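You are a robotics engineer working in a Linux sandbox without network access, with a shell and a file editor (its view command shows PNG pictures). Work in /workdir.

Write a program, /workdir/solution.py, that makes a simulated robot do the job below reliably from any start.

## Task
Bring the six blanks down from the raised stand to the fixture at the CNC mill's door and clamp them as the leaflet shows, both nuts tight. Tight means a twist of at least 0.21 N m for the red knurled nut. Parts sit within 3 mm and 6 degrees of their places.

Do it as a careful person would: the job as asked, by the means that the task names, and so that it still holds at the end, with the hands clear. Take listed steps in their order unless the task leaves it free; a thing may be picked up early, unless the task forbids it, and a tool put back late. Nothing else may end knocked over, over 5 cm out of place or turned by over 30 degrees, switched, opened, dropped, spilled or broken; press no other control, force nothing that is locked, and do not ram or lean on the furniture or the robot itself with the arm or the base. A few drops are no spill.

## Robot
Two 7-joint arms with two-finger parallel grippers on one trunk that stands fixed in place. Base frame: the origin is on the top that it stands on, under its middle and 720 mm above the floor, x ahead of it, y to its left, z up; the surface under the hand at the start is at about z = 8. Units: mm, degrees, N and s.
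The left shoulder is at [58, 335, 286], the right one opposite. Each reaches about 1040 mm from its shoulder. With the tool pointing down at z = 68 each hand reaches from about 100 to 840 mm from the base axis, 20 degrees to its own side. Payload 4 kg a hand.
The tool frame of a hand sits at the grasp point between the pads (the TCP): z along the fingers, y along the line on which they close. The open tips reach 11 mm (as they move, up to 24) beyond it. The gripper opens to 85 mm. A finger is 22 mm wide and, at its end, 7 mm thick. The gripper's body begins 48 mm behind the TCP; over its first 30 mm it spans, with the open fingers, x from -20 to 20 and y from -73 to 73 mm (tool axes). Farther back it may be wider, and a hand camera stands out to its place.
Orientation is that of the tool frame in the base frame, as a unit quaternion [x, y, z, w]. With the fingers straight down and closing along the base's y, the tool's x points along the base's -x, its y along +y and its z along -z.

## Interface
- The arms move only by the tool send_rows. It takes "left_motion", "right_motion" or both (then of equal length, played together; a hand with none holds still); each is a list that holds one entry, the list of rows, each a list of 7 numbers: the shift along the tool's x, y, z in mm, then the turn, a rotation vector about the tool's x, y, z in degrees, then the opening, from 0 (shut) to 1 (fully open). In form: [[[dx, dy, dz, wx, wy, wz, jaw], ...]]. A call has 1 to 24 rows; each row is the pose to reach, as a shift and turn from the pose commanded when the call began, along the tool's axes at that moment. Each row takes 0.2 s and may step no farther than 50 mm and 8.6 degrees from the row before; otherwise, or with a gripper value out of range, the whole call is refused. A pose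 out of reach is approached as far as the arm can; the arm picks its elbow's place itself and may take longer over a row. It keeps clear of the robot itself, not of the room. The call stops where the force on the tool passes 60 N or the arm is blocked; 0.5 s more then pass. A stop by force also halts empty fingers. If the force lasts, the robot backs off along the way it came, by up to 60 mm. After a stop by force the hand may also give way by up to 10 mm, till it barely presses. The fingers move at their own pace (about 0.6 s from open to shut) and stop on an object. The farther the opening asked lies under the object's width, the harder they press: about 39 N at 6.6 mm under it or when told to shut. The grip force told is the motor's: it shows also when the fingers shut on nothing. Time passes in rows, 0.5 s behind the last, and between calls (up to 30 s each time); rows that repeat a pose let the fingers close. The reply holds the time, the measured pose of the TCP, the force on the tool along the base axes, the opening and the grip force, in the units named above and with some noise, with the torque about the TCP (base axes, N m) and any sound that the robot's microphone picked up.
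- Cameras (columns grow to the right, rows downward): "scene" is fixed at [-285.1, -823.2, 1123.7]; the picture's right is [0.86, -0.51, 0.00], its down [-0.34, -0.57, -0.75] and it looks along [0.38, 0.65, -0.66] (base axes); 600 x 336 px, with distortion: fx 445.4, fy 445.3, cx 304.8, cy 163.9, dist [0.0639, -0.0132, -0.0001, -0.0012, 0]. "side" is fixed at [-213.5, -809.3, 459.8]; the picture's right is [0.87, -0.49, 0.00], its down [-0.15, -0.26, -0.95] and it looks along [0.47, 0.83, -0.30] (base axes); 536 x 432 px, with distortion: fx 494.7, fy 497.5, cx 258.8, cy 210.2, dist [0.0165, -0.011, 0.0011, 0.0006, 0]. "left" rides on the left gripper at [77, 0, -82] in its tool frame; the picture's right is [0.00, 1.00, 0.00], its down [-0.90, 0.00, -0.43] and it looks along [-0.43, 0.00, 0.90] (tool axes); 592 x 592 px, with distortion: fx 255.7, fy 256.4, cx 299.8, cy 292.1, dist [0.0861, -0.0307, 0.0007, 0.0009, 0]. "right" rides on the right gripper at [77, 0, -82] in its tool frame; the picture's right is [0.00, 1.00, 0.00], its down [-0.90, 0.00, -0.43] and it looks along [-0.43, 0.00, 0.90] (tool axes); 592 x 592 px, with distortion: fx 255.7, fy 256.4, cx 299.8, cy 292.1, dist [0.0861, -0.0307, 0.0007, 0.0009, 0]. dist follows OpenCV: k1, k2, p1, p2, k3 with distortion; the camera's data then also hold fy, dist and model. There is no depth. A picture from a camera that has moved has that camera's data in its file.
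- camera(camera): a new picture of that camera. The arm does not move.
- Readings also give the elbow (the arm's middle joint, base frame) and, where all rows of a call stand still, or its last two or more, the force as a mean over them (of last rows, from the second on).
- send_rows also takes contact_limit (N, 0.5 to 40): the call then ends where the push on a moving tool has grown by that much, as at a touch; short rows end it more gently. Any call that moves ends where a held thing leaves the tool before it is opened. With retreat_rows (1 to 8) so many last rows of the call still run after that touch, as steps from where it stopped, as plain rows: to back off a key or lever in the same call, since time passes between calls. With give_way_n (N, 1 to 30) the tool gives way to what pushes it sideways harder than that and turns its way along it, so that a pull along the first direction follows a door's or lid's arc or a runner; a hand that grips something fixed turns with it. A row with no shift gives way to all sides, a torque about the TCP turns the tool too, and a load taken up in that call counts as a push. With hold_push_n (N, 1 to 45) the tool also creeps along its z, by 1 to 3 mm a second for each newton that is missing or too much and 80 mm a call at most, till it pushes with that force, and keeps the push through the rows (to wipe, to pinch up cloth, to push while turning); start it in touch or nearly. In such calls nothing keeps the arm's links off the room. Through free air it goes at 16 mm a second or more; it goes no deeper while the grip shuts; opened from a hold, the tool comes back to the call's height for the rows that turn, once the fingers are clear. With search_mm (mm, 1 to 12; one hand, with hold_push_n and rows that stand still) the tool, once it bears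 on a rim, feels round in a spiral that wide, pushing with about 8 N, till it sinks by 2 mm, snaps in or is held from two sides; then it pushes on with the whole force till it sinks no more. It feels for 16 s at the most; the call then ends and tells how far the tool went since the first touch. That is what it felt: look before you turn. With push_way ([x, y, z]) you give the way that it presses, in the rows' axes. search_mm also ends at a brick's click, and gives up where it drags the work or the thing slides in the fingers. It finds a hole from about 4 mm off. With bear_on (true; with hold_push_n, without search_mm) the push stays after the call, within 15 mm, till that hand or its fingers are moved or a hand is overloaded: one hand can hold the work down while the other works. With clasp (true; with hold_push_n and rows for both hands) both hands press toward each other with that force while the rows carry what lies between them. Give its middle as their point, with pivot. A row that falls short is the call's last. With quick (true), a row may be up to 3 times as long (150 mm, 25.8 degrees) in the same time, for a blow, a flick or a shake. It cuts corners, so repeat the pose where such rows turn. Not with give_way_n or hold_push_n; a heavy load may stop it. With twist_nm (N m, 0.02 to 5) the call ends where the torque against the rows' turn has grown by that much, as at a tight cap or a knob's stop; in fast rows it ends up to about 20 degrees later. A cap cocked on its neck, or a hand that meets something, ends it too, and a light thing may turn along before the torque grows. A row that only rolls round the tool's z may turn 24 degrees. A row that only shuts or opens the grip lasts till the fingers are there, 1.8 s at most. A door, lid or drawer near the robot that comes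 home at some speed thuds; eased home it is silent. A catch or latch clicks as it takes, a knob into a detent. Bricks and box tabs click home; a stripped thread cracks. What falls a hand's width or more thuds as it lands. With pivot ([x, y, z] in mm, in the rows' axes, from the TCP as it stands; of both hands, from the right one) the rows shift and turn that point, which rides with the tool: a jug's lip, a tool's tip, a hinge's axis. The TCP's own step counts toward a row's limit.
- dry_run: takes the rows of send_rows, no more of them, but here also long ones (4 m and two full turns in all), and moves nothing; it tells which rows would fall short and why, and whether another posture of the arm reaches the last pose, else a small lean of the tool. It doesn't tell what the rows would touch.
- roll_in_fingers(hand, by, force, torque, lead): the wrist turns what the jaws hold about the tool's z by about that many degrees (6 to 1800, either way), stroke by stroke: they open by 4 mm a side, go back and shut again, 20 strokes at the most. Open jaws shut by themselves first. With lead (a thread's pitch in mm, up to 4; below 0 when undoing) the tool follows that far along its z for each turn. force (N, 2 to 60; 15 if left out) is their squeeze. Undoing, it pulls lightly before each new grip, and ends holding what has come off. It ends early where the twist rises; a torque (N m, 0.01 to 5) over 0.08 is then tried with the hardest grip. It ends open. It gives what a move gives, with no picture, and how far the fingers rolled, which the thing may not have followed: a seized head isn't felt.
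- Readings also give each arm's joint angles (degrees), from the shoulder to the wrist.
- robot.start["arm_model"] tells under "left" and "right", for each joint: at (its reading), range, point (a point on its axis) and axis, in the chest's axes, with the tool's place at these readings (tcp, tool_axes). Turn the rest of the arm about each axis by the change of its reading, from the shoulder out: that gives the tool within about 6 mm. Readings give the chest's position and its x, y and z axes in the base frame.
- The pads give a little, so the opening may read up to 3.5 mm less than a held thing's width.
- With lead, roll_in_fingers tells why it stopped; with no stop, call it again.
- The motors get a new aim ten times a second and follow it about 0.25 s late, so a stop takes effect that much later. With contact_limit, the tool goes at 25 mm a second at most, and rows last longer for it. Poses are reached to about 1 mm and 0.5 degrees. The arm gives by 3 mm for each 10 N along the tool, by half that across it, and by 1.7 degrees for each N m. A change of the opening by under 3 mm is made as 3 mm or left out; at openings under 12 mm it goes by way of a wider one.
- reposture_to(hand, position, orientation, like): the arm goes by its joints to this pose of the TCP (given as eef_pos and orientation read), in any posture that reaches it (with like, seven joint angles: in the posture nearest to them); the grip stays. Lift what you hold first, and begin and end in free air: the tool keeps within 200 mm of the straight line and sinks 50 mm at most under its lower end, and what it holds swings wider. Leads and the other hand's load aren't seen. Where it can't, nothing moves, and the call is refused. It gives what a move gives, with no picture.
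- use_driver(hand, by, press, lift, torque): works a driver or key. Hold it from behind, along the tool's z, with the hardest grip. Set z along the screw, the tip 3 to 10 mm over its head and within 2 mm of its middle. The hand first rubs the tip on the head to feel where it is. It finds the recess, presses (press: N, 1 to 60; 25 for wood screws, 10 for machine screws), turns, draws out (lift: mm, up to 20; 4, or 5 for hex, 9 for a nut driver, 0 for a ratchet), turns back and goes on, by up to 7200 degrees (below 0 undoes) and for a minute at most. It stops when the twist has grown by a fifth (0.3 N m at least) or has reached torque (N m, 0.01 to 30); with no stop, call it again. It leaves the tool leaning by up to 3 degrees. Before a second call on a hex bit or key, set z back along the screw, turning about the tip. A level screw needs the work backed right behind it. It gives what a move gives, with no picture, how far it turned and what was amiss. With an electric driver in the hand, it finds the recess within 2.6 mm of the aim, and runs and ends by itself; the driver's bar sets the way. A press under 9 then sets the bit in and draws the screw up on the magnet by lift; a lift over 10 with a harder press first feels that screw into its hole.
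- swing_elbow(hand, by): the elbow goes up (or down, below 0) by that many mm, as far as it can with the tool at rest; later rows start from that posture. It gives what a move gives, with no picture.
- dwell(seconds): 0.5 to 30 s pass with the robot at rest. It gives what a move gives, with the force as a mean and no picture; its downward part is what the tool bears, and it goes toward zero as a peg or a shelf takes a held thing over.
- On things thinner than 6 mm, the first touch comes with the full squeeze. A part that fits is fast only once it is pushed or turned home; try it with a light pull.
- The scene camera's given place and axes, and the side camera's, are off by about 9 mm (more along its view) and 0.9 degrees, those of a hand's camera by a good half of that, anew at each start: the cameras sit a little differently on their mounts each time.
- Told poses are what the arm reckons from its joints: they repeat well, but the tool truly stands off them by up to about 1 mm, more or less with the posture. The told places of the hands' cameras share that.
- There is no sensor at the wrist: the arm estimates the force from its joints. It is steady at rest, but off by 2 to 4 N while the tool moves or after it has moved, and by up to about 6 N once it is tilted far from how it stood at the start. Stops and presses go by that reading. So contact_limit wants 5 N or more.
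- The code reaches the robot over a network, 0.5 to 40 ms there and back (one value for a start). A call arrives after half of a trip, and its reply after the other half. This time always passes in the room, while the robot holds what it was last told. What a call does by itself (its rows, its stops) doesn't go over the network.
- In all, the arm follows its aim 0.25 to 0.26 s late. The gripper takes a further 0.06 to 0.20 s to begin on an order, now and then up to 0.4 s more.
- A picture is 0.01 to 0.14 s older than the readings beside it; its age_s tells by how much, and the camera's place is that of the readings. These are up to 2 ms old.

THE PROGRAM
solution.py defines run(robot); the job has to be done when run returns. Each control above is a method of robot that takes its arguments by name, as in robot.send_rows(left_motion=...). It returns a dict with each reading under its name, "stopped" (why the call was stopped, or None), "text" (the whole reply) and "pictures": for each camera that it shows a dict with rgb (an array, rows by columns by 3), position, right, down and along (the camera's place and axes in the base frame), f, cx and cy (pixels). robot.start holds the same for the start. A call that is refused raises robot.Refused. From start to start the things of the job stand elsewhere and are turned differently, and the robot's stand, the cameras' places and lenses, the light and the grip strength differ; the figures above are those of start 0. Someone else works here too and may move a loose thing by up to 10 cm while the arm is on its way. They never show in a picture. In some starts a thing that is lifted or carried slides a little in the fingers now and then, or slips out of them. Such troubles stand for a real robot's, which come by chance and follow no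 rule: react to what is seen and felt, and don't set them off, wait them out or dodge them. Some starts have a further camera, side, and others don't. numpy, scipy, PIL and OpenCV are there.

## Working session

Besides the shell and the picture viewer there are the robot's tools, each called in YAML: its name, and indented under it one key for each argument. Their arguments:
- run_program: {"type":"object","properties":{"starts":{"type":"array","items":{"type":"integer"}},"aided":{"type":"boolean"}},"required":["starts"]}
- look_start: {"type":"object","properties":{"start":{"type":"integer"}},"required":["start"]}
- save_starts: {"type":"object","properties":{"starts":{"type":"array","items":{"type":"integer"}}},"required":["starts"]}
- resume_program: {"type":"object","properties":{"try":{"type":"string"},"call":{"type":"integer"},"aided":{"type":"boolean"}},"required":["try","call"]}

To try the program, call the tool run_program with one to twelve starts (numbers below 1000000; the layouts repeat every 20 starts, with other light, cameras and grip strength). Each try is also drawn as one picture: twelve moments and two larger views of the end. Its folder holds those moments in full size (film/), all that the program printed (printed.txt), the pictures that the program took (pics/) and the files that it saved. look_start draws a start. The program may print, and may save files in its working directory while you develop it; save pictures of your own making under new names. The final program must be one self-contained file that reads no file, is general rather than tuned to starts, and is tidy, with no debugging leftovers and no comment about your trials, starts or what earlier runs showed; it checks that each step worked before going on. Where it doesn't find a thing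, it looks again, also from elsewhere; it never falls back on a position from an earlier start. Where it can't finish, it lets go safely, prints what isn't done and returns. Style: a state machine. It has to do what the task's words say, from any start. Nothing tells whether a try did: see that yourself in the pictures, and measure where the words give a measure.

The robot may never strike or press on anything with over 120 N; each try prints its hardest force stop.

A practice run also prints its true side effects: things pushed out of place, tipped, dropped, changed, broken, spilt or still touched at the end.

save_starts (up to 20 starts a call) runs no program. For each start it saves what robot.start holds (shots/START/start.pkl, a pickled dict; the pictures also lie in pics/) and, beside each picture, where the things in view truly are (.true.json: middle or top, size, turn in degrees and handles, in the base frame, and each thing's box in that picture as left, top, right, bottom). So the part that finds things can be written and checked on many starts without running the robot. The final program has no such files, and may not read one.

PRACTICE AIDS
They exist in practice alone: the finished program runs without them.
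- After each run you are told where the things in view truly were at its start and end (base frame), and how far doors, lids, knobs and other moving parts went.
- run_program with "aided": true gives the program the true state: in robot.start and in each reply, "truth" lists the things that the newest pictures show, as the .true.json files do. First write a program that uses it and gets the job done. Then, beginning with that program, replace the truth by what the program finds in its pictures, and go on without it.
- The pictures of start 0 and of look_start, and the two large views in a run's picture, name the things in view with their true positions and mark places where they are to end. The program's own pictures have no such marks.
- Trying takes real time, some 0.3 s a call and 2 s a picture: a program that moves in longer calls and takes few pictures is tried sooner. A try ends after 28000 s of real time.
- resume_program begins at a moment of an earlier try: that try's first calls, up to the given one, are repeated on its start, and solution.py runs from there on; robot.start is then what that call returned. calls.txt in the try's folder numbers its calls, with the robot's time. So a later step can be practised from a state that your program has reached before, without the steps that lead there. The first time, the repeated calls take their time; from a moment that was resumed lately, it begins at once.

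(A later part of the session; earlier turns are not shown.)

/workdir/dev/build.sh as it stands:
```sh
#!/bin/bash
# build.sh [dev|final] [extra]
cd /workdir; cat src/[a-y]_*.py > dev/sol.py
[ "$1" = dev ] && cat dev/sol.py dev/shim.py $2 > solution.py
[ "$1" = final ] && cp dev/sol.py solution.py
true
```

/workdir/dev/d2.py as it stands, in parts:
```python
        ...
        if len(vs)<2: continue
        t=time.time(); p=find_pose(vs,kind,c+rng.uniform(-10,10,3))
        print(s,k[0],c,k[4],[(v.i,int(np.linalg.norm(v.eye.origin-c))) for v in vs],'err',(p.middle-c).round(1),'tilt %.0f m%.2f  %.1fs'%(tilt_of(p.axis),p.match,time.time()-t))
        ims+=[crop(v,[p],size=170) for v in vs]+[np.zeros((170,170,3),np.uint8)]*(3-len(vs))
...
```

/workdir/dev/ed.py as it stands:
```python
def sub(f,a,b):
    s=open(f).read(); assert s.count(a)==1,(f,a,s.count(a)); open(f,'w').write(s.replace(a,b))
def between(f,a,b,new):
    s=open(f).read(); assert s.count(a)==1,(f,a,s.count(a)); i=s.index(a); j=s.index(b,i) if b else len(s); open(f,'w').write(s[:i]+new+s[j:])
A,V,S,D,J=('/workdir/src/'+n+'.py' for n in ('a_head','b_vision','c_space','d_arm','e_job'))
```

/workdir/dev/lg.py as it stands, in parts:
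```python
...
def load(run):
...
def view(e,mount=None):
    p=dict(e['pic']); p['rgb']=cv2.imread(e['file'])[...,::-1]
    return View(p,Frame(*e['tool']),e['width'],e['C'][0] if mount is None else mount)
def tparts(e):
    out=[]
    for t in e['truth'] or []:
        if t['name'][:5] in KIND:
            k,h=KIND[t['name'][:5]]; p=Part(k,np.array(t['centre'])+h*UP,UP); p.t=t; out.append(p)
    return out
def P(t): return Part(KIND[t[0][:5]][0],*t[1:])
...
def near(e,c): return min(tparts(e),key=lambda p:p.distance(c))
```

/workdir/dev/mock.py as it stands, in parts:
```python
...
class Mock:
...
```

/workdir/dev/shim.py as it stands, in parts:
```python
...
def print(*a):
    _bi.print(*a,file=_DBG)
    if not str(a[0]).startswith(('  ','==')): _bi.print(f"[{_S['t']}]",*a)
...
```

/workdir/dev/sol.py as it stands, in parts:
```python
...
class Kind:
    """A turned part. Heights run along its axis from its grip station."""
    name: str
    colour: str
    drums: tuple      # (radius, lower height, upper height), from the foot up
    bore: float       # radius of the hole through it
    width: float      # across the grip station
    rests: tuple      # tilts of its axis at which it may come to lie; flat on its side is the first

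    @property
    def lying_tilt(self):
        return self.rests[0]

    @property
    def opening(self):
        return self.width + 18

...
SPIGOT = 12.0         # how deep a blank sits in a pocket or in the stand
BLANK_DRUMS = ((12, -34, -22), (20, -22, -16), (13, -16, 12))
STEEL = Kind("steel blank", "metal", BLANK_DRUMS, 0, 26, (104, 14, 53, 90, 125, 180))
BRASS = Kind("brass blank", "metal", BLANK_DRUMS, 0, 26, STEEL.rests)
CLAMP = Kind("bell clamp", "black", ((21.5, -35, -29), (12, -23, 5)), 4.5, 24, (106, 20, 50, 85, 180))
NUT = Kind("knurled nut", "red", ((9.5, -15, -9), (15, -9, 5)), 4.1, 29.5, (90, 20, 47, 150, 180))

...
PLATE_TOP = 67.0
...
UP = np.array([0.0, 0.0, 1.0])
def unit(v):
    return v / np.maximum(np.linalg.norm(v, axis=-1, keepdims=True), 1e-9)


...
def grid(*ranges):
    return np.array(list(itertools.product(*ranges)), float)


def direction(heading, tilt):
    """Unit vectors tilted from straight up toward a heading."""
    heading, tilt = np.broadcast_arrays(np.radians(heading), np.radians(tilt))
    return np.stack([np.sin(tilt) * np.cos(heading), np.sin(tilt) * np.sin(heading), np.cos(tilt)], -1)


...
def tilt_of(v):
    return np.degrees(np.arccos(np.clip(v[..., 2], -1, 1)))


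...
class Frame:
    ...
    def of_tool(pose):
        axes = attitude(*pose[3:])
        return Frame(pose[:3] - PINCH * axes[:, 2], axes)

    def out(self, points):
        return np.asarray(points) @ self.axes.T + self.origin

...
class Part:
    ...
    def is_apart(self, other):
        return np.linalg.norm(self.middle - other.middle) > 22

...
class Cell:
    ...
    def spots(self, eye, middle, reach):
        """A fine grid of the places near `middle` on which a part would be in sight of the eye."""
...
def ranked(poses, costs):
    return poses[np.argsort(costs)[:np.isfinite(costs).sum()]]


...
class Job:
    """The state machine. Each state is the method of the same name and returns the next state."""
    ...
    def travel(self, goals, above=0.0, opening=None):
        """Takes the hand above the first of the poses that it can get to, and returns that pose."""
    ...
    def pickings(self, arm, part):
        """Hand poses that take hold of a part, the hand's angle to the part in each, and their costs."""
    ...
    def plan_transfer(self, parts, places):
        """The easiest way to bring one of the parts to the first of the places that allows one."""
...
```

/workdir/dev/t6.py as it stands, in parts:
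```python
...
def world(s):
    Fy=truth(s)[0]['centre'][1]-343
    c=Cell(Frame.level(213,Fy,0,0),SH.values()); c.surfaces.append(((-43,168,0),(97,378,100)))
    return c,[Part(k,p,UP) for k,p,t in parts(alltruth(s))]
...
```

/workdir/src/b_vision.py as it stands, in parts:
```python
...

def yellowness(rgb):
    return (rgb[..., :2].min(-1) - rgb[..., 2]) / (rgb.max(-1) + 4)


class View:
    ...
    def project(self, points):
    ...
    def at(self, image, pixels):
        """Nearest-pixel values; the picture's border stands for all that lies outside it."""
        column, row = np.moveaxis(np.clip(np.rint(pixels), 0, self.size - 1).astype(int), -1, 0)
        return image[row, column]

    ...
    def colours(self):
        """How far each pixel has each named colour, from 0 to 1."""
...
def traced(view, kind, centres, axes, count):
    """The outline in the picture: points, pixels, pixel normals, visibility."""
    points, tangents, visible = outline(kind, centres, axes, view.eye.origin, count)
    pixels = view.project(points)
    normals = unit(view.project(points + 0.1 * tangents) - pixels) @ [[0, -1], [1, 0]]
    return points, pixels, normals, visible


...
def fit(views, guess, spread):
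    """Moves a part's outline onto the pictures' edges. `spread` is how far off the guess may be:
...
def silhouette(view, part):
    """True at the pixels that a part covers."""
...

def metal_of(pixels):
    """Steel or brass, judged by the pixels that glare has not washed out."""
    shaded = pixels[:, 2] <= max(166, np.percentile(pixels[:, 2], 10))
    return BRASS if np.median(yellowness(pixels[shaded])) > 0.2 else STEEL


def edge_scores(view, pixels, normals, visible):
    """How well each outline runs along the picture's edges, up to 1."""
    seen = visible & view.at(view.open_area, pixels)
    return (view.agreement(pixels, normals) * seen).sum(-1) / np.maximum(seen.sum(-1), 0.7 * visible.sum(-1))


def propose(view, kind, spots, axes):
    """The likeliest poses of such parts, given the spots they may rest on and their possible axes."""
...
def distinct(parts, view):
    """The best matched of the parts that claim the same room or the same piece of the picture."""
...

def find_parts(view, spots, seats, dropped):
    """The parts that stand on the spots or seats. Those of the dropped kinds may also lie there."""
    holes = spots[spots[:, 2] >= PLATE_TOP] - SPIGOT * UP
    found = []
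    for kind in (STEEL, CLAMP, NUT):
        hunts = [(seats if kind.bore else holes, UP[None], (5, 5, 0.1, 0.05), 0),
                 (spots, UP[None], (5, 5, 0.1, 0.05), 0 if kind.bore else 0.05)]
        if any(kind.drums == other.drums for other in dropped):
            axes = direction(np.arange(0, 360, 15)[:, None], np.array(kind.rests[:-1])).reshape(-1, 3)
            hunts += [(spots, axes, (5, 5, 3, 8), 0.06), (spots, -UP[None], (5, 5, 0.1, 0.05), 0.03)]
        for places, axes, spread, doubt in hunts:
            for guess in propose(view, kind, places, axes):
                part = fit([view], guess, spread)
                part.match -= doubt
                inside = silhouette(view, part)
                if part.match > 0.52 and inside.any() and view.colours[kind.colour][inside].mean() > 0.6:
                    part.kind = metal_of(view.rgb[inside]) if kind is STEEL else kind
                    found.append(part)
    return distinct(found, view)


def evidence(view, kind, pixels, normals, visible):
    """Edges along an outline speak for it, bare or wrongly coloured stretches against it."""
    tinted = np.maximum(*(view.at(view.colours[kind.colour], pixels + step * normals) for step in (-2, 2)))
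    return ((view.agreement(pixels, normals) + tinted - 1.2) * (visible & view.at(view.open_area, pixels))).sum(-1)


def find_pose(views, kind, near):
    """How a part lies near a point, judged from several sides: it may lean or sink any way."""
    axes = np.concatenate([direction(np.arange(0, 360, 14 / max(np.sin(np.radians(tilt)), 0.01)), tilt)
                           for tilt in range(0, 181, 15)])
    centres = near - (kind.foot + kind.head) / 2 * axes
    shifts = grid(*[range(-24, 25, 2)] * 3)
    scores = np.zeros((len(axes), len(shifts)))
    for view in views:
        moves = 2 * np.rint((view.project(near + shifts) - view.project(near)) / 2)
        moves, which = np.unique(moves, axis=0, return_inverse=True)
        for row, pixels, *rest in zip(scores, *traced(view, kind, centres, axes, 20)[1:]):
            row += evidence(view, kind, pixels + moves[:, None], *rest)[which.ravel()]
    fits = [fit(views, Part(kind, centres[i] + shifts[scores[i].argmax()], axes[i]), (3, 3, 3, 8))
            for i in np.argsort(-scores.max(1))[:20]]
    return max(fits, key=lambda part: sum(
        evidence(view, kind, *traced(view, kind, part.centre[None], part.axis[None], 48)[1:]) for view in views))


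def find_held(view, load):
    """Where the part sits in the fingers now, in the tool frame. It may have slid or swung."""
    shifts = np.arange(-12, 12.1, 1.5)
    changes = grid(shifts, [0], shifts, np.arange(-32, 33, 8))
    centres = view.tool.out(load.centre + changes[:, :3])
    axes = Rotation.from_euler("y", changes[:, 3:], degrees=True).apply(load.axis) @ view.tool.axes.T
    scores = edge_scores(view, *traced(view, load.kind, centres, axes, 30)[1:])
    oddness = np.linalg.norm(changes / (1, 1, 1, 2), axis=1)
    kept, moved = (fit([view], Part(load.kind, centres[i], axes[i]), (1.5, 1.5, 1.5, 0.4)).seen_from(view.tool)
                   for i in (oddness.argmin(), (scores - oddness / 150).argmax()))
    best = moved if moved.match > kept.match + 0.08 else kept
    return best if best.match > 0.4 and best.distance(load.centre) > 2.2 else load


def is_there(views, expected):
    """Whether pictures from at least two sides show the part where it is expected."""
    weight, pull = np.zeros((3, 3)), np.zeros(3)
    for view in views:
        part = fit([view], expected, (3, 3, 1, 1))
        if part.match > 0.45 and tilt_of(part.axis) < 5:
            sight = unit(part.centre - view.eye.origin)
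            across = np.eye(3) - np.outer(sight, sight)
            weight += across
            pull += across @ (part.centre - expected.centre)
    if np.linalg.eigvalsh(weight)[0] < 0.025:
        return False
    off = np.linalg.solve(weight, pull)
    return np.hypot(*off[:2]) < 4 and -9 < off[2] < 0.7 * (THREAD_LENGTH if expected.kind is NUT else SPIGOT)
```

```bash
cd /workdir/dev && cat mock.py t6.py k5.py
```

```text
from t6 import *
import sys, types, io, contextlib
NV=1
class Mock:
    class Refused(Exception): pass
    def __init__(s,st,edit=None):
        s.start=load(st); s.cell,s.parts=world(st)
        if edit: edit(s)
        s.tool={k:Frame(np.array(s.start[k+'_eef_pos']),Rotation.from_quat(s.start[k+'_orientation']).as_matrix()) for k in SH}
        s.w={k:85. for k in SH}; s.held={k:None for k in SH}; s.t=0; s.calls=0; s.turn={}; s.pics=0; s.dev=[]; s.q={}; s.hops=0; s.trep=0
    def pose(s,k):
        a=s.tool[k]; yaw=heading_of(a.axes[:,1])-90; return np.array([*a.out(16*UP),yaw,slope(-a.axes[:,2],yaw)])
    def reply(s,stop=None):
        r={'stopped':stop,'text':''}
        for k in SH: r.update({k+'_eef_pos':s.tool[k].origin,k+'_orientation':Rotation.from_matrix(s.tool[k].axes).as_quat(),k+'_width':s.w[k],k+'_ft_force':np.zeros(3)})
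        return r
    def dry_run(s,**k): return {'text':'ok'}
    def reposture_to(s,hand,position,orientation,like):
        from k3 import fk
        k=hand; sg=np.array([-1,1,1,1,1,1] if k=='left' else [1,1,1,-1,1,-1]); like=np.array(like)
        q0=s.q[k] if s.q.get(k) is not None else np.insert(joints_for(SH[k],s.pose(k))*sg,2,0); p0=s.pose(k); s.q[k]=like
        n=s.tool[k]=Frame(np.array(position),Rotation.from_quat(orientation).as_matrix()); s.calls+=1; s.hops+=1
        dt=.6+np.abs(like-q0).max()*.05; s.t+=dt; s.trep+=dt
        assert np.linalg.norm(fk(SH[k],k[0],like)[2]-s.pose(k)[:3])<2 and np.abs(fk(SH[k],k[0],like)[3].as_matrix()-n.axes).max()<.01
        mid=fk(SH[k],k[0],(q0+like)/2)[2]; a,b=p0[:3],s.pose(k)[:3]; u=np.clip((mid-a)@(b-a)/((b-a)@(b-a)+1e-9),0,1)
        s.dev.append(np.linalg.norm(a+u*(b-a)-mid)); assert mid[2]>min(a[2],b[2])-40
        if s.held[k]: p,l=s.held[k]; p.centre=n.out(l.centre); p.axis=n.axes@l.axis
        return s.reply()
    def dwell(s,seconds): s.t+=seconds; return s.reply()
    def send_rows(s,**kw):
        k='left' if 'left_motion' in kw else 'right'; rows=np.array(kw[k+'_motion'][0]); f=s.tool[k]; s.q[k]=None; s.calls+=1; s.t+=.5
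        assert len(rows)<=24 and np.abs(rows).max()<400
        for r in rows:
            s.t+=.2
            n=Frame(f.out(r[:3]),f.axes@Rotation.from_rotvec(r[3:6],degrees=True).as_matrix()); o=s.tool[k]
            d=Rotation.from_matrix(o.axes.T@n.axes).as_rotvec(degrees=True)
            assert np.linalg.norm(n.origin-o.origin)<50 and (np.linalg.norm(d)<8.6 or (np.linalg.norm(d[:2])<.05 and abs(d[2])<24)),(d,n.origin-o.origin)
            assert 0<=r[6]<=1
            if s.held[k] and s.turn.get(s.held[k][0],0)>20 and r[6]==0 and n.origin[2]>o.origin[2]+.5: n=o
            s.tool[k]=n
            if r[6]>0: s.held[k]=None; s.w[k]=r[6]*85
            elif not s.held[k]:
                p=min(s.parts,key=lambda p:p.distance(n.out(16*UP))); s.w[k]=0
                if p.distance(n.out(16*UP))<14: s.held[k]=(p,p.seen_from(n)); s.w[k]=p.kind.width
            if s.held[k]:
                p,l=s.held[k]; p.centre=n.out(l.centre); p.axis=n.axes@l.axis
                if p.kind is NUT and 115<p.centre[2]<138 and s.cell.ground(p.centre)==67:
                    s.turn[p]=s.turn.get(p,0)+np.linalg.norm(d)
                    if s.turn[p]>2200 and 'twist_nm' in kw: return s.reply('the torque grew')
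        return s.reply()
mock_route=_route=Reach.route; RL=[]
def route(R,a,b,seed):
    t=time.time(); o=_route(R,a,b,seed); RL.append((R,a,b,time.time()-t,o))
    if time.time()-t>1.5 or o is None: print('route',a.round(),b.round(),'%.1fs'%(time.time()-t),None if o is None else len(o),file=sys.stderr)
    return o
Reach.route=route
def play(st,edit=None,verbose=True):
    m=Mock(st,edit)
    def look(a): m.pics+=1; return types.SimpleNamespace(eye=Frame(a.tool.out([77,0,-82]),a.tool.axes@np.array([[0,1,0],[-.9,0,-.43],[-.43,0,.9]]).T),tool=a.tool)
    sol.Arm.look=look
    sol.spot_fixture=lambda v:np.array([*m.cell.fixture.origin,0])
    sol.calibrate_camera=lambda v:(np.zeros(6),m.cell.fixture)
    sol.spot_stand=lambda *a:m.cell.surfaces[-1]
    sol.find_parts=lambda v,spots,*a:[Part(p.kind,p.centre.copy(),p.axis.copy(),1) for p in m.parts if len(spots) and np.linalg.norm(spots[:,:2]-p.centre[:2],axis=1).min()<5]
    sol.find_held=lambda v,l:l
    sol.is_there=lambda v,e:len(v)>NV
    J=Job(m); log=[]
    for name in ('grip','lower','tighten','search'):
        def w(f=getattr(J,name),name=name):
            p=J.arm.pose
            log.append(f"{name[0]}{J.arm.side[0].upper()}({p[0]:.0f},{p[1]:.0f} y{wrap(p[3]):.0f} l{p[4]:.0f})" if name!='tighten' else 'stroke%s%s/%d'%(J.arm.side[0],J.stroke.start[3:],J.stroke.angle)); return f()
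        setattr(J,name,w)
    t=time.time(); o=io.StringIO()
    with contextlib.redirect_stdout(o): J.run()
    msg=[l for l in o.getvalue().split('\n') if l and not l.startswith('pull')]
    if verbose: print(st,len(m.parts),f'cpu {time.time()-t:.0f} sim {m.t:.0f} calls {m.calls} pics {m.pics} hops {m.hops} {m.trep:.0f}s dev {np.percentile(m.dev,[50,95,100]).round()}',msg,'\n    ',' '.join(log))
    return J,m,msg,log
if __name__=='__main__':
    for st in sys.argv[1:]: play(int(st))
from t2 import *
SH={'left':np.array([60,330,286.]),'right':np.array([60,-330,286.])}
def alltruth(s):
    o={}
    for c in ('left','right','scene','side'):
        try:
            for t in json.load(open(f'/workdir/shots/{s}/pics/000_{c}.true.json'))['things']: o[t['name'],tuple(t['centre'])]=t
        except FileNotFoundError: pass
    return list(o.values())
def world(s):
    Fy=truth(s)[0]['centre'][1]-343
    c=Cell(Frame.level(213,Fy,0,0),SH.values()); c.surfaces.append(((-43,168,0),(97,378,100)))
    return c,[Part(k,p,UP) for k,p,t in parts(alltruth(s))]
def table(R,pt,lifts,leans=range(-30,41,10)):
    for l in leans:
        P=np.array([[*pt,y,l] for y in range(-180,180,10)],float)
        s=R.strain(P,lifts); print(f'{l:4d}',''.join('.' if np.isinf(x) else str(min(9,int(x*4))) for x in s))
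if __name__=='__main__':
    c,P=world(16); print(len(P))
    for p in [(220,390,190,55,25),(204,693,185,100,25),(204,693,122,100,25),(195,383,88,75,25),(220,480,200,110,20)]:
        print(p,posture(SH['left'],np.array(p,float))[2])
    for s in (16,0):
        c,P=world(s)
        R=Reach(SH['left'],c.solids(rods_of(P)),38)
        for q in pocket_centres(c.fixture):
            t=time.time(); print('pocket',q); table(R,q+22*UP,(0,45,90),(10,20,25,30,35)); 
        R=Reach(SH['left'],c.solids(rods_of(P)),46)
        for p in P[:6]:
            print('pick',p.centre); table(R,p.centre,(0,30,60),(20,25,30))
        R=Reach(SH['right'],c.solids(rods_of(P)),38)
        for q in STUDS.values():
            print('stud'); table(R,c.fixture.out([*q,128]),(0,),range(-30,41,10))
    t=time.time(); R=Reach(SH['left'],c.solids(rods_of(P),46),38)
    print(R.route(*unwound(SH['left'],[[204,593,182,100,25],[195,285,179,35,25]])),time.time()-t)
    for s in range(20):
        c,P=world(s); d=load(s)
        for side,goal in (('right',(280,-240,300,-60,0)),('left',(240,c.fixture.origin[1]+270,320,0,0))):
            t=time.time(); R=Reach(SH[side],c.solids([],46),85); st=np.array([*(d[side+'_eef_pos']-16*UP),0,0])
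            print(s,side,st,R.clearance(st[None]),posture(SH[side],st)[2].round(),np.round(R.route(*unwound(SH[side],[st,goal]))).tolist(),round(time.time()-t,2))
from mock import *
import pickle
def cases(st):
    m=Mock(st); J=Job(m); J.cell=m.cell; J.loose=list(m.parts)
    rng=np.random.default_rng(st); out=[]
    for arm in J.arms:
        arm.fixture=m.cell.fixture; J.arm=arm; G=[]
        for p in m.parts:
            poses,ang,c=J.pickings(arm,p); c=c+np.abs(ang-24)/12
            if len(c): G+= [raised(ranked(poses,c)[rng.integers(min(len(c),8))],60)]
        for s in J.seats:
            poses,c=J.placings(arm,s,[25]); r=ranked(poses,c)
            if len(r): G+=[raised(r[rng.integers(min(len(r),8))],s.hover)]
        poses=rings(arm.shoulder,PARKING[arm.side],[0]); c=J.reach(arm,85).strain(poses); G+=list(rng.choice(poses[c<.3],4))
        o=J.partner(arm)
        R=Reach(arm.shoulder,J.cell.solids(J.loose,arm_rods(o.shoulder,np.array([*PARKING[o.side],0,0.])),46),44)
        for k in range(25):
            i,j=rng.choice(len(G),2,replace=False); out.append((R,G[i],G[j],arm.side))
    return out
if __name__=='__main__':
    dice=np.random.default_rng(1); n=0; t=time.time(); L=[]
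    for st in map(int,sys.argv[1:]):
        for R,a,b,side in cases(st):
            n+=1
            for k in range(4):
                r=mock_route(R,a,b,dice)
                if r is not None: L.append((np.abs(np.diff(r,axis=0)).max(1)*.05+.6).sum()); break
            if k: print(st,side,a.round(),b.round(),k,r is not None,R.gaps(joints_for(R.shoulder,np.array([a,b]))).min(1))
    print(n,time.time()-t,np.mean(L))
```

```bash
cd /workdir && awk '/no clear way/{exit} /^  [0-9.]+ l /{l=$0} END{print l}' runs/013_start47/debug.txt | cut -c1-200; grep -v '^  \|^==' runs/013_start47/debug.txt | tail -22 | uniq -c; grep -o 'knurl\[[^]]*\]' runs/013_start47/debug.txt | tail -5;  awk '/no clear way/{exit} /^  [0-9.]+ l /{l=$0} END{print l}' runs/013_start36/debug.txt | cut -c1-200; grep -m1 -B5 "no clear way" runs/013_start36/debug.txt | grep FOUND | tr '|' '\n' | cut -c1-100; tail -30 runs/013_start47/debug.txt | cut -c1-150
```

```text
  2505.4 l [-240.6  800.1  289.4  149.8    0.3] w84.7 g0.0 F[0.8 0.8 1.9] Tz0.09 q[-122   36    1   57   -1   88  153] el3 {'like': [-123, 35, 0, 57, 0, 87, 153]} 
      1 APPROACH: the brass blank is not as it was last seen
      2 CHOOSE: no brass blank is in sight and in reach
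      1 GAVE UP brass blank 3
      1 DROP bell clamp over the brass blanks pick 2 [362.  94.  95.]
      1 CARRY: test slip
      9 APPROACH: no clear way for the left hand
      1 APPROACH: the knurled nut is not as it was last seen
      4 APPROACH: no clear way for the left hand
      1 GAVE UP knurled nut over the brass blanks
      1 The fixture is loaded and both nuts are tight.
knurl[213.8 365.5 135.2]
knurl[213.1 365.5 135.2]
knurl[214.  366.4 135.2]
knurl[213.1 364.8 135.2]
knurl[204.5 144.6  15. ]
  1355.2 l [-240.5  800.1  289.7  150.     0.2] w85.0 g0.0 F[ 0.6  2.4 -0.5] Tz-0.2 q[-122   36    0   57    0   88  153] el5 {'like': [-123, 35, 0, 57, 0, 87, 153]} 
  FOUND 30.2s knurl[231.9 -26.7  15. ] tilt0@-49 m0.99 <red k err[-0.1 -1.7 -0. ] t0> 
 knurl[166.6 165.3  15. ] tilt0@-60 m0.91 <red k err[-0.4 -0.7 -0. ] t0> 
 steel[194.  384.3  89. ] tilt0@-99 m0.90 <steel err[-0.  -0.7 -0. ] t0> 
 bell [316.6  82.3  35. ] tilt0@144 m0.86 <bell  err[-0.4 -0.7 -0. ] t0> 
 bell [242.  161.8  35. ] tilt0@-47 m0.84 <bell  err[-0.  -0.2  0. ] t0> 
 steel[-35.7 -73.6  35.2] tilt37@82 m0.52 <red k err[-268.7  -55.2   16.4] t0>
  FOUND 27.6s knurl[204.5 144.6  15. ] tilt0@138 m0.94 <red k err[-0.5  1.6 -0. ] t0> | brass[200.9 180.4 103. ] tilt41@-74 m0.84 <brass err[  4.  -15
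== CHOOSE t=3008.0 call=547 wall=7846 knurled nut over the brass blanks
== APPROACH t=3008.0 call=547 wall=7846 knurled nut over the brass blanks
  3038.6 r [ 280.2 -240.2  300.3 -169.8   -0. ] w84.7 g0.1 F[-2.  -1.7  1.2] Tz-0.09 q[ 21  -9  -1 113   0  76 -12] el4 {'like': [22, -9, 0, 113, 0, 7
APPROACH: no clear way for the left hand
== RECOVER t=3038.6 call=548 wall=7868 knurled nut over the brass blanks
  PIC 147
  FOUND 0.1s 
== CHOOSE t=3038.6 call=549 wall=7870 knurled nut over the brass blanks
== APPROACH t=3038.6 call=549 wall=7870 knurled nut over the brass blanks
APPROACH: no clear way for the left hand
== RECOVER t=3038.6 call=549 wall=7871 knurled nut over the brass blanks
  PIC 148
  FOUND 0.1s 
== CHOOSE t=3038.6 call=550 wall=7873 knurled nut over the brass blanks
== APPROACH t=3038.6 call=550 wall=7873 knurled nut over the brass blanks
APPROACH: no clear way for the left hand
== RECOVER t=3038.6 call=550 wall=7873 knurled nut over the brass blanks
  PIC 149
  FOUND 0.1s 
== CHOOSE t=3038.6 call=551 wall=7876 knurled nut over the brass blanks
== APPROACH t=3038.6 call=551 wall=7876 knurled nut over the brass blanks
APPROACH: no clear way for the left hand
== RECOVER t=3038.6 call=551 wall=7876 knurled nut over the brass blanks
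  PIC 150
  FOUND 0.1s 
== CHOOSE t=3038.6 call=552 wall=7878 knurled nut over the brass blanks
GAVE UP knurled nut over the brass blanks
== FINISH t=3038.6 call=552 wall=7878 
The fixture is loaded and both nuts are tight.
```

```bash
cd /workdir/dev && cat > d3.py <<'E'
from mock import *
import lg
L=lg.load('013_start47')
m=Mock(7); J=Job(m); J.cell=m.cell
for a in J.arms: a.fixture=m.cell.fixture
J.arms[0].tool=Frame.of_tool(np.array([-240.6,800.1,289.4,149.8,0.3])); J.arms[1].tool=Frame.of_tool(np.array([279.9,-240.2,300.2,-110.1,0.3]))
known=sorted([lg.P(x) for e in L[:129] for x in e.get('found',[]) if x[3]>.7],key=lambda p:-p.match)
K=[]
for p in known:
    if all(p.is_apart(o) for o in K): K.append(p)
for p in K: print(p.kind.name,p.centre.round(),round(tilt_of(p.axis)),round(p.match,2))
nut=Part(NUT,np.array([204.5,144.6,15]),UP,1); J.loose=[nut]
for s in J.seats[:9]: s.filled=s.done=True
J.arm=J.arms[1]
for a in J.arms:
    p,an,c=J.pickings(a,nut); print(a.side,len(p),ranked(p,c)[:3],np.sort(c)[:3])
pl=J.plan_transfer([nut],[J.seat]); print(pl.arm.side,pl.cost,pl.picks[:8])
J.arms,arms=[J.arms[0]]*2,J.arms
J.partner=lambda a:arms[1]
pl=J.plan_transfer([nut],[J.seat]); print(pl.arm.side,pl.cost,pl.picks[:8])
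J.arm=arms[0]; print(J.travel(pl.picks,60,47))
E
python3 d3.py
```

```text
knurled nut [91. 92. 15.] 0 1.0
knurled nut [203. 143.  15.] 0 0.98
brass blank [195. 203.  89.] 0 0.97
brass blank [250. 234.  89.] 0 0.97
bell clamp [363.  94.  35.] 0 0.95
brass blank [277. 506. 122.] 0 0.94
steel blank [195. 335.  89.] 0 0.94
brass blank [205. 575. 122.] 0 0.92
steel blank [250. 367.  89.] 0 0.92
steel blank [191. 389.  87.] 137 0.92
steel blank [195. 397.  89.] 0 0.91
bell clamp [265.  12.  35.] 0 0.9
steel blank [205. 644. 122.] 0 0.89
steel blank [276. 576. 122.] 0 0.85
steel blank [205. 508. 122.] 0 0.83
brass blank [201. 180. 103.] 41 0.83
brass blank [277. 644. 122.] 0 0.82
bell clamp [228. 143.  13.] 103 0.73
brass blank [286. 601. 132.] 35 0.71
left 67 [[204.5 144.6  15.   90.  -30. ]
 [204.5 144.6  15.   90.  -35. ]
 [204.5 144.6  15.   90.  -40. ]] [0.68 0.68 0.68]
right 23 [[204.5 144.6  15.   90.  -10. ]
 [204.5 144.6  15.   90.   -5. ]
 [204.5 144.6  15.  270.   10. ]] [0.9  0.99 1.26]
right 2.5990893237504626 [[204.5 144.6  15.  270.   15. ]
 [204.5 144.6  15.  280.   25. ]
 [204.5 144.6  15.  280.   15. ]
 [204.5 144.6  15.  270.   10. ]
 [204.5 144.6  15.  290.   25. ]
 [204.5 144.6  15.  280.   20. ]
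 [204.5 144.6  15.  280.   10. ]
 [204.5 144.6  15.  260.   15. ]]
left 4.761488513924994 [[204.5 144.6  15.  270.   25. ]
 [204.5 144.6  15.  260.   25. ]
 [204.5 144.6  15.  270.   20. ]
 [204.5 144.6  15.  270.   15. ]
 [204.5 144.6  15.  260.   20. ]
 [204.5 144.6  15.  280.   25. ]
 [204.5 144.6  15.  260.   15. ]
 [204.5 144.6  15.  250.   25. ]]Traceback (most recent call last):
  File "/workdir/dev/d3.py", line 21, in <module>
    J.arm=arms[0]; print(J.travel(pl.picks,60,47))
                         ~~~~~~~~^^^^^^^^^^^^^^^^
  File "/workdir/dev/sol.py", line 1182, in travel
    arm.set_opening(min(arm.opening, opening or FULL_OPENING))
    ~~~~~~~~~~~~~~~^^^^^^^^^^^^^^^^^^^^^^^^^^^^^^^^^^^^^^^^^^^
  File "/workdir/dev/sol.py", line 982, in set_opening
    self.play(np.array([self.pose] * 2), opening)
    ~~~~~~~~~^^^^^^^^^^^^^^^^^^^^^^^^^^^^^^^^^^^^
  File "/workdir/dev/sol.py", line 966, in play
    self.check_move(reply, Frame.of_tool(poses[batch[-1]]), may_stop=bool(limits))
    ~~~~~~~~~~~~~~~^^^^^^^^^^^^^^^^^^^^^^^^^^^^^^^^^^^^^^^^^^^^^^^^^^^^^^^^^^^^^^^
  File "/workdir/dev/sol.py", line 935, in check_move
    raise Setback(f"the {self.side} hand did not get to its aim")
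sol.Setback: the left hand did not get to its aim
```

```bash
cd /workdir/dev && cat > d4.py <<'E'
from lg import *
import sys
R={}
for s in (34,36,37,38,39,40,44,47):
    L=load(f'013_start{s}'); i=0
    for i,e in enumerate(L):
        if 'expected' in e and (i+1==len(L) or L[i+1]['state']!='CHECK'):
            j=i
            while L[j-1]['state']=='CHECK': j-=1
            vs=[view(x) for x in L[j:i+1]]; ex=P(e['expected'])
            good=[v for v in vs if fit([v],ex,(3,3,1,1)).match>.45]
            if len(good)<2: print(s,i,'few'); continue
            p=fit(good,ex,(3,3,3,8)); t=near(e,ex.centre)
            R.setdefault(ex.kind.name,[]).append([*(p.centre-ex.centre),tilt_of(p.axis),p.match,t.t['tilt'],t.centre[2]-ex.centre[2]])
            if tilt_of(p.axis)>3.5 or abs(p.centre[2]-ex.centre[2])>3 or t.t['tilt']>3: print(s,i,ex.kind.name,len(vs),len(good),np.round(R[ex.kind.name][-1],2))
for k,v in R.items(): v=np.array(v); print(k,len(v),'\n',v.mean(0),'\n',v.std(0),'\n',v.min(0),'\n',v.max(0))
E
python3 d4.py
```

```text
36 22 steel blank 2 2 [ 1.16 -2.99  4.82  1.84  0.58 12.    4.11]
steel blank 19 
 [ 0.08 -0.2   0.66  1.76  0.77  0.63  0.3 ] 
 [0.38 0.77 1.38 0.61 0.09 2.68 0.9 ] 
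 [-0.44 -2.99 -1.99  0.6   0.58  0.    0.01] 
 [ 1.16  0.64  4.82  2.88  0.9  12.    4.11]
brass blank 17 
 [-0.14 -0.14  1.01  1.63  0.85  0.    0.08] 
 [0.44 0.26 0.51 0.78 0.04 0.   0.04] 
 [-0.89 -0.74 -0.07  0.03  0.78  0.    0.01] 
 [0.47 0.28 1.97 2.78 0.92 0.   0.14]
bell clamp 16 
 [ 0.02 -0.05  1.32  1.39  0.67  0.69  0.07] 
 [0.54 0.55 0.55 0.46 0.06 0.77 0.26] 
 [-0.81 -0.7   0.21  0.48  0.53  0.   -0.91] 
 [0.89 1.11 2.09 2.16 0.75 2.   0.26]
```

```bash
cd /workdir/dev && cat > d5.py <<'E'
from lg import *
import sys
rng=np.random.default_rng(0); ims=[]
def ev(vs,p):
    n=e=0
    for v in vs:
        tr=traced(v,p.kind,p.centre[None],p.axis[None],48)[1:]; e+=evidence(v,p.kind,*tr)[0]; n+=tr[2].sum()
    return e/n,e/len(vs)
for s in map(int,sys.argv[1:]):
    L=load(f'013_start{s}'); K=[]
    for i,e in enumerate(L):
        for x in e.get('found',[]):
            p=P(x); p.i=i
            if not p.is_upright and all(p.is_apart(o) for o in K): K.append(p)
    for p in rng.permutation(K)[:14]:
        c=p.middle; vs=[]
        G=[i for i in range(max(p.i-14,9),min(p.i+14,len(L))) if L[i]['side']==L[p.i]['side'] and L[i]['state']!='LOWER']
        for i in [p.i]+sorted(G,key=lambda i:np.linalg.norm(L[i]['pic']['position']-c)):
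            if np.linalg.norm(L[i]['pic']['position']-c)>380 or len(vs)==3: continue
            v=view(L[i]); v.i=i
            if v.at(v.open_area,v.project(c+grid((-15,15),(-15,15),[0]))).all() and all(np.linalg.norm(unit(c-v.eye.origin)-unit(c-w.eye.origin))>.3 for w in vs): vs.append(v)
        if len(vs)<3: continue
        q=find_pose(vs,p.kind,c); t=min(tparts(L[p.i]),key=lambda t:np.linalg.norm(t.t['centre']-q.middle)); d=np.linalg.norm(t.t['centre']-q.middle)
        print(s,p.kind.name[:5],c.round(),'m%.2f'%p.match,'->','REAL' if d<6 and t.kind is p.kind else 'none','%s d%.0f t%.0f/%.0f'%(t.kind.name[:5],d,tilt_of(q.axis),t.t['tilt']),'m%.2f ev %.2f %.0f'%(q.match,*ev(vs,q)))
E
(python3 d5.py 34 36 37 38 > /tmp/a.txt &  python3 d5.py 39 40 44 47 > /tmp/b.txt; wait); cat /tmp/a.txt /tmp/b.txt | sed 's/\[.*\]//' | sort -k5,5 -k2,2
```

```text
36 brass  m0.53 -> REAL brass d1 t1/0 m0.78 ev 0.56 73
36 brass  m0.64 -> REAL brass d2 t1/0 m0.66 ev 0.13 17
37 brass  m0.76 -> REAL brass d2 t2/0 m0.52 ev 0.37 56
39 brass  m0.84 -> REAL brass d1 t1/0 m0.71 ev 0.61 87
34 steel  m0.69 -> REAL steel d1 t3/0 m0.50 ev 0.18 28
40 steel  m0.59 -> REAL steel d1 t2/0 m0.80 ev 0.40 62
47 steel  m0.83 -> REAL steel d1 t2/0 m0.71 ev 0.48 71
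39 bell   m0.60 -> none bell  d135 t118/0 m0.30 ev -0.02 -3
44 bell   m0.64 -> none bell  d64 t104/0 m0.43 ev -0.32 -55
38 brass  m0.54 -> none brass d16 t117/104 m0.32 ev 0.02 4
34 knurl  m0.87 -> none knurl d22 t26/180 m0.24 ev -0.64 -60
44 knurl  m0.72 -> none knurl d35 t113/90 m0.28 ev -0.46 -52
44 knurl  m0.82 -> none knurl d7 t6/180 m0.56 ev 0.00 0
44 knurl  m0.83 -> none knurl d25 t28/180 m0.30 ev -0.44 -39
34 steel  m0.53 -> none knurl d44 t33/0 m0.30 ev 0.08 10
34 steel  m0.54 -> none steel d67 t92/0 m0.33 ev 0.09 16
34 steel  m0.56 -> none knurl d9 t3/0 m0.42 ev 0.14 20
34 steel  m0.57 -> none brass d182 t69/0 m0.21 ev 0.03 5
36 steel  m0.52 -> none bell  d67 t79/0 m0.28 ev 0.06 11
36 steel  m0.52 -> none steel d91 t106/0 m0.21 ev 0.01 2
36 steel  m0.56 -> none knurl d72 t143/0 m0.25 ev 0.06 9
36 steel  m0.61 -> none steel d141 t29/104 m0.27 ev -0.06 -9
36 steel  m0.63 -> none steel d10 t26/104 m0.26 ev 0.00 0
36 steel  m0.66 -> none brass d180 t58/0 m0.32 ev 0.12 21
36 steel  m0.72 -> none bell  d128 t107/0 m0.48 ev 0.13 22
37 steel  m0.56 -> none bell  d97 t32/0 m0.22 ev 0.02 3
37 steel  m0.58 -> none steel d89 t108/0 m0.14 ev 0.04 7
37 steel  m0.65 -> none bell  d20 t163/0 m0.53 ev 0.30 44
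38 steel  m0.55 -> none steel d63 t84/0 m0.16 ev -0.03 -5
38 steel  m0.57 -> none brass d226 t116/104 m0.31 ev 0.19 31
38 steel  m0.58 -> none brass d67 t75/0 m0.18 ev 0.04 6
38 steel  m0.58 -> none steel d75 t157/0 m0.27 ev 0.01 1
38 steel  m0.59 -> none bell  d152 t12/0 m0.18 ev 0.09 13
38 steel  m0.69 -> none brass d87 t105/104 m0.33 ev 0.07 11
39 steel  m0.52 -> none knurl d70 t72/0 m0.17 ev -0.05 -9
39 steel  m0.56 -> none bell  d108 t105/0 m0.30 ev 0.10 16
39 steel  m0.94 -> none bell  d22 t168/0 m0.43 ev 0.24 35
40 steel  m0.53 -> none steel d101 t14/0 m0.16 ev -0.06 -9
40 steel  m0.54 -> none steel d59 t118/0 m0.34 ev 0.06 10
40 steel  m0.58 -> none brass d96 t91/0 m0.30 ev 0.08 13
40 steel  m0.58 -> none steel d56 t106/0 m0.33 ev 0.05 7
40 steel  m0.62 -> none brass d166 t71/0 m0.27 ev 0.10 16
44 steel  m0.54 -> none knurl d67 t104/0 m0.26 ev -0.04 -6
44 steel  m0.57 -> none brass d82 t78/0 m0.22 ev -0.15 -24
44 steel  m0.59 -> none brass d92 t78/0 m0.39 ev -0.01 -2
44 steel  m0.74 -> none bell  d1 t1/0 m0.27 ev 0.07 9
47 steel  m0.52 -> none steel d130 t30/0 m0.26 ev -0.00 -0
47 steel  m0.54 -> none brass d161 t58/125 m0.31 ev 0.13 22
47 steel  m0.55 -> none steel d154 t48/0 m0.30 ev 0.01 2
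47 steel  m0.57 -> none knurl d14 t151/0 m0.46 ev 0.12 18
47 steel  m0.60 -> none brass d183 t72/125 m0.29 ev 0.12 21
47 steel  m0.60 -> none knurl d58 t76/0 m0.38 ev 0.09 14
```

```bash
cd /workdir/dev && cat > e3.py <<'E'
from ed import *
sub(A,'''    rests: tuple      # tilts of its axis at which it may come to lie; flat on its side is the first
''','''    rests: tuple      # tilts of its axis at which it may lie; flat on its side is the first
''')
sub(A,"(104, 14, 53, 90, 125, 180)","(104, 53, 125)")
sub(A,"(106, 20, 50, 85, 180)","(106, 50)")
sub(A,"(90, 20, 47, 150, 180)","(90, 47)")
between(V,"def find_parts(","def evidence(",'''def find_parts(view, spots, seats, dropped=None):
    """The parts that stand on the spots or seats. One of the dropped kind may also lie there."""
    holes = spots[spots[:, 2] >= PLATE_TOP] - SPIGOT * UP
    hunts = [(kind, places, UP[None], 0) for kind in (CLAMP, NUT) for places in (seats, spots)]
    hunts += [(STEEL, holes, UP[None], 0), (STEEL, spots, UP[None], 0.05)]
    if dropped:
        axes = direction(*grid(range(0, 360, 15), dropped.rests).T)
        hunts += [(dropped, spots, axes, 0.06), (dropped, spots, -UP[None], 0.03)]
    found = []
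    for kind, places, axes, doubt in hunts:
        for guess in propose(view, kind, places, axes):
            part = fit([view], guess, (5, 5, 3, 8) if len(axes) > 1 else SIDEWAYS)
            part.match -= doubt
            inside = silhouette(view, part)
            if part.match > 0.52 and inside.any() and view.colours[kind.colour][inside].mean() > 0.6:
                part.kind = true_kind([view], part)
                found.append(part)
    return distinct(found, view)


''')
between(V,"def metal_of(","def edge_scores",'''def true_kind(views, part):
    """Tells steel from brass, by the pixels that glare has not washed out."""
    if part.kind.colour != "metal":
        return part.kind
    pixels = np.concatenate([view.rgb[silhouette(view, part)] for view in views])
    shaded = pixels[:, 2] <= max(166, np.percentile(pixels[:, 2], 10))
    return BRASS if np.median(yellowness(pixels[shaded])) > 0.2 else STEEL


''')
sub(V,'''

def yellowness(rgb):''','''
SIDEWAYS = (5, 5, 0.1, 0.05)    # a spread for `fit` that leaves height and tilt as they are


def yellowness(rgb):''')
between(V,"def find_pose(","def find_held(",'''def find_pose(views, kind, near):
    """How such a part lies near a point, judged from several sides, or None if there is none."""
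    def support(part):
        return np.mean([evidence(view, kind, *traced(view, kind, part.centre[None], part.axis[None], 48)[1:])
                        for view in views])

    axes = np.concatenate([direction(np.arange(0, 360, 14 / max(np.sin(np.radians(tilt)), 0.01)), tilt)
                           for tilt in range(0, 181, 15)])
    centres = near - (kind.foot + kind.head) / 2 * axes
    shifts = grid(*[range(-24, 25, 2)] * 3)
    scores = np.zeros((len(axes), len(shifts)))
    for view in views:
        moves = 2 * np.rint((view.project(near + shifts) - view.project(near)) / 2)
        moves, which = np.unique(moves, axis=0, return_inverse=True)
        for row, pixels, *rest in zip(scores, *traced(view, kind, centres, axes, 20)[1:]):
            row += evidence(view, kind, pixels + moves[:, None], *rest)[which.ravel()]
    best = max((fit(views, Part(kind, centres[i] + shifts[scores[i].argmax()], axes[i]), (3, 3, 3, 8))
                for i in np.argsort(-scores.max(1))[:20]), key=support)
    best.support = support(best)
    if support(best) < 24:
        return None
    if abs(best.axis[2]) > np.cos(np.radians(6)):
        best = fit(views, Part(kind, best.centre, np.sign(best.axis[2]) * UP), (3, 3, 3, 0.05))
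    best.kind = true_kind(views, best)
    return best


''')
between(V,"def is_there(",None,'''def is_there(views, expected):
    """Whether pictures from at least two sides show the part where it is expected."""
    views = [view for view in views if fit([view], expected, (3, 3, 1, 1)).match > 0.45]
    sights = [unit(expected.centre - view.eye.origin) for view in views]
    if len(views) < 2 or cdist(sights, sights).max() < 0.22:
        return False
    off = fit(views, expected, (3, 3, 3, 1)).centre - expected.centre
    return np.hypot(*off[:2]) < 3 and abs(off[2]) < 4.5
''')
E
python3 e3.py && bash build.sh && sed -i 's/        t=time.time(); p=find_pose(vs,kind,c+rng.uniform(-10,10,3))/&\n        if p is None: print(s,k,"NONE"); continue/; s/time.time()-t))$/time.time()-t),round(getattr(p,"support",99)),p.kind.name)/' d2.py && cat > d6.py <<'E'
from lg import *
import t6,sys
for s in (34,36,37,38,40,44,47):
    L=load(f'013_start{s}'); cell,_=t6.world(s%20); R={}; seen=set(); T=[]; ph={}
    for i,e in enumerate(L):
        if e['state']!='SEARCH': continue
        for t in tparts(e):
            c=np.array(t.t['centre']); key=(t.kind.name[:5],*(c//8).astype(int).tolist()); pk=(key,*(np.array(e['pic']['position'])//25).tolist())
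            if t.t['tilt']<20 or not 0<c[2]<125 or pk in seen or np.abs(c-e['pic']['position'])[:2].max()>330: continue
            seen.add(pk); v=view(e)
            if not v.at(v.open_area,v.project(c)): continue
            t0=time.time(); F=find_parts(v,cell.spots(v.eye.origin,v.eye.origin,330),np.array([[213,300,73.]]),t.kind); T.append(time.time()-t0)
            hit=[f for f in F if f.kind is t.kind and np.linalg.norm(f.middle-c)<22]
            R.setdefault((key[0],*c.tolist(),t.t['tilt']),[]).append('%d:%s'%(np.linalg.norm(c-v.eye.origin),'%.2f'%hit[0].match if hit else '-'))
            ph.setdefault(key[0],[]).append([round(f.match,2) for f in F if f.kind is t.kind and all(np.linalg.norm(f.middle-o.t['centre'])>22 for o in tparts(e))])
    for k,r in R.items(): print(s,k,*r)
    print('   time',np.mean(T).round(1),'phantoms',{k:(len(v),np.sort(sum(v,[])).tolist()) for k,v in ph.items()},flush=True)
E
(python3 d2.py | cut -c1-170 > /tmp/a.txt & timeout 560 python3 d6.py > /tmp/b.txt; wait); cat /tmp/a.txt /tmp/b.txt
```

```text
34 knurl [171. 195.  10.] 0 [(118, 188), (31, 196), (43, 232)] err [ 0.4 -0.5  2.1] tilt 0 m0.55  6.6s 99 knurled nut
34 knurl [340. 194.  10.] 0 [(120, 178), (31, 227), (111, 229)] err [-0.4  0.3  1.2] tilt 0 m0.84  10.2s 99 knurled nut
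34 steel [257. 403.  85.] 50 [(23, 182), (21, 200)] err [ 0.7 -1.2  3.4] tilt 48 m0.78  5.5s 62 steel blank
34 brass [285. 879.  18.] 104 [(85, 183), (62, 196)] err [ 0.3 -0.1 -0.1] tilt 103 m0.71  4.8s 86 brass blank
34 knurl [217.  90.  10.] 180 [(140, 185), (139, 196)] err [0.2 0.3 2.6] tilt 180 m0.73  4.1s 99 knurled nut
34 knurl [213.  19.  10.] 180 [(148, 184), (145, 190)] err [-0.  -0.7  3.2] tilt 180 m0.75  4.0s 99 knurled nut
36 steel [263. 448.  85.] 104 [(15, 233), (17, 325)] err [-0.8  0.7  1.2] tilt 103 m0.67  2.9s 48 steel blank
36 steel [251. 413.  82.] 12 [(21, 202), (68, 242), (22, 258)] err [-1.   0.2  0.9] tilt 13 m0.73  8.0s 60 steel blank
36 steel [260. 472.  85.] 104 [(21, 201), (70, 236), (125, 262)] err [ 0.1  0.2 -0.9] tilt 104 m0.51  8.6s 53 steel blank
36 brass [304. 644. 118.] 104 [(76, 154), (65, 206), (104, 274)] err [0.1 1.  1.8] tilt 102 m0.54  7.8s 65 brass blank
37 steel [255. 420.  81.] 93 [(16, 227), (95, 244), (109, 250)] err [0.4 0.5 0.4] tilt 92 m0.53  7.2s 54 steel blank
37 steel [154.  95.  22.] 53 [(34, 178), (57, 182), (41, 190)] err [ 2.2 -0.1 -0.8] tilt 48 m0.55  8.2s 46 steel blank
37 ('brass', np.int64(300), np.int64(691), np.int64(23), 109) NONE
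37 steel [258. 421.  81.] 94 [(175, 248), (168, 261)] err [ 1.1 -0.1  0.8] tilt 93 m0.50  4.6s 46 steel blank
38 knurl [161. 176.  10.] 0 [(110, 184), (108, 247), (97, 265)] err [ 1.5 -0.7  0.7] tilt 0 m0.60  7.3s 99 knurled nut
38 knurl [259.  12.  10.] 0 [(108, 184), (104, 219), (51, 322)] err [ 0.7 -1.4  0.1] tilt 0 m0.50  6.2s 99 knurled nut
38 brass [379. 512.  18.] 104 [(36, 304), (100, 326), (25, 352)] err [-0.9 -1.2  2. ] tilt 104 m0.28  5.0s 52 brass blank
38 knurl [72. 96. 15.] 90 [(112, 178), (111, 333)] err [1.9 0.2 1.6] tilt 94 m0.62  2.7s 42 knurled nut
38 knurl [65. 93. 15.] 90 [(115, 168), (120, 178), (119, 364)] err [ 1.4 -0.1 -0.1] tilt 88 m0.37  5.4s 34 knurled nut
38 knurl [215.  16.  10.] 180 [(139, 179), (136, 195)] err [ 0.1 -0.6  2.2] tilt 180 m0.85  3.5s 99 knurled nut
39 ('brass', np.int64(327), np.int64(556), np.int64(18), 104) NONE
40 brass [198. 707.  18.] 104 [(28, 186), (25, 309)] err [-0.1  1.7 -1.6] tilt 104 m0.42  4.3s 64 brass blank
44 steel [258. 316.  81.] 93 [(35, 210), (15, 220), (61, 241)] err [0.8 0.7 1.5] tilt 92 m0.36  7.1s 30 steel blank
44 knurl [216. -81.  10.] 180 [(77, 186), (73, 189)] err [ 0.4  0.5 -1.2] tilt 180 m0.83  4.5s 99 knurled nut
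44 knurl [157.  -5.  10.] 180 [(88, 181), (84, 190)] err [ 1.3 -0.3  0.5] tilt 180 m0.71  3.8s 99 knurled nut
47 brass [278. 587. 114.] 125 [(53, 182), (84, 188), (66, 194)] err [1.1 0.3 0.7] tilt 123 m0.65  9.5s 71 brass blank
47 brass [280. 587. 114.] 124 [(85, 186), (91, 203), (86, 260)] err [ 1.2 -0.   0.9] tilt 122 m0.61  7.0s 69 brass blank
34 ('steel', 257.0, 403.0, 85.0, 50) 280:0.69
34 ('brass', 285.0, 879.0, 18.0, 104) 387:0.80 464:0.63 373:0.76
34 ('knurl', 336.0, 26.0, 10.0, 180) 353:0.88
   time 15.8 phantoms {'steel': (1, [0.52]), 'brass': (3, []), 'knurl': (1, [])}
36 ('steel', 263.0, 448.0, 85.0, 104) 302:-
36 ('steel', 260.0, 472.0, 85.0, 104) 311:0.63 275:0.68 289:0.69 308:- 378:- 307:0.69 309:0.68 276:- 309:-
36 ('brass', 304.0, 644.0, 118.0, 104) 290:0.79 274:0.81 282:0.82 279:0.81 291:0.81 274:0.83
   time 21.5 phantoms {'steel': (10, [0.52, 0.52, 0.53, 0.53, 0.53, 0.53, 0.54, 0.55, 0.55, 0.55, 0.56, 0.61, 0.62, 0.65, 0.65, 0.72, 0.77]), 'brass': (6, [])}
```

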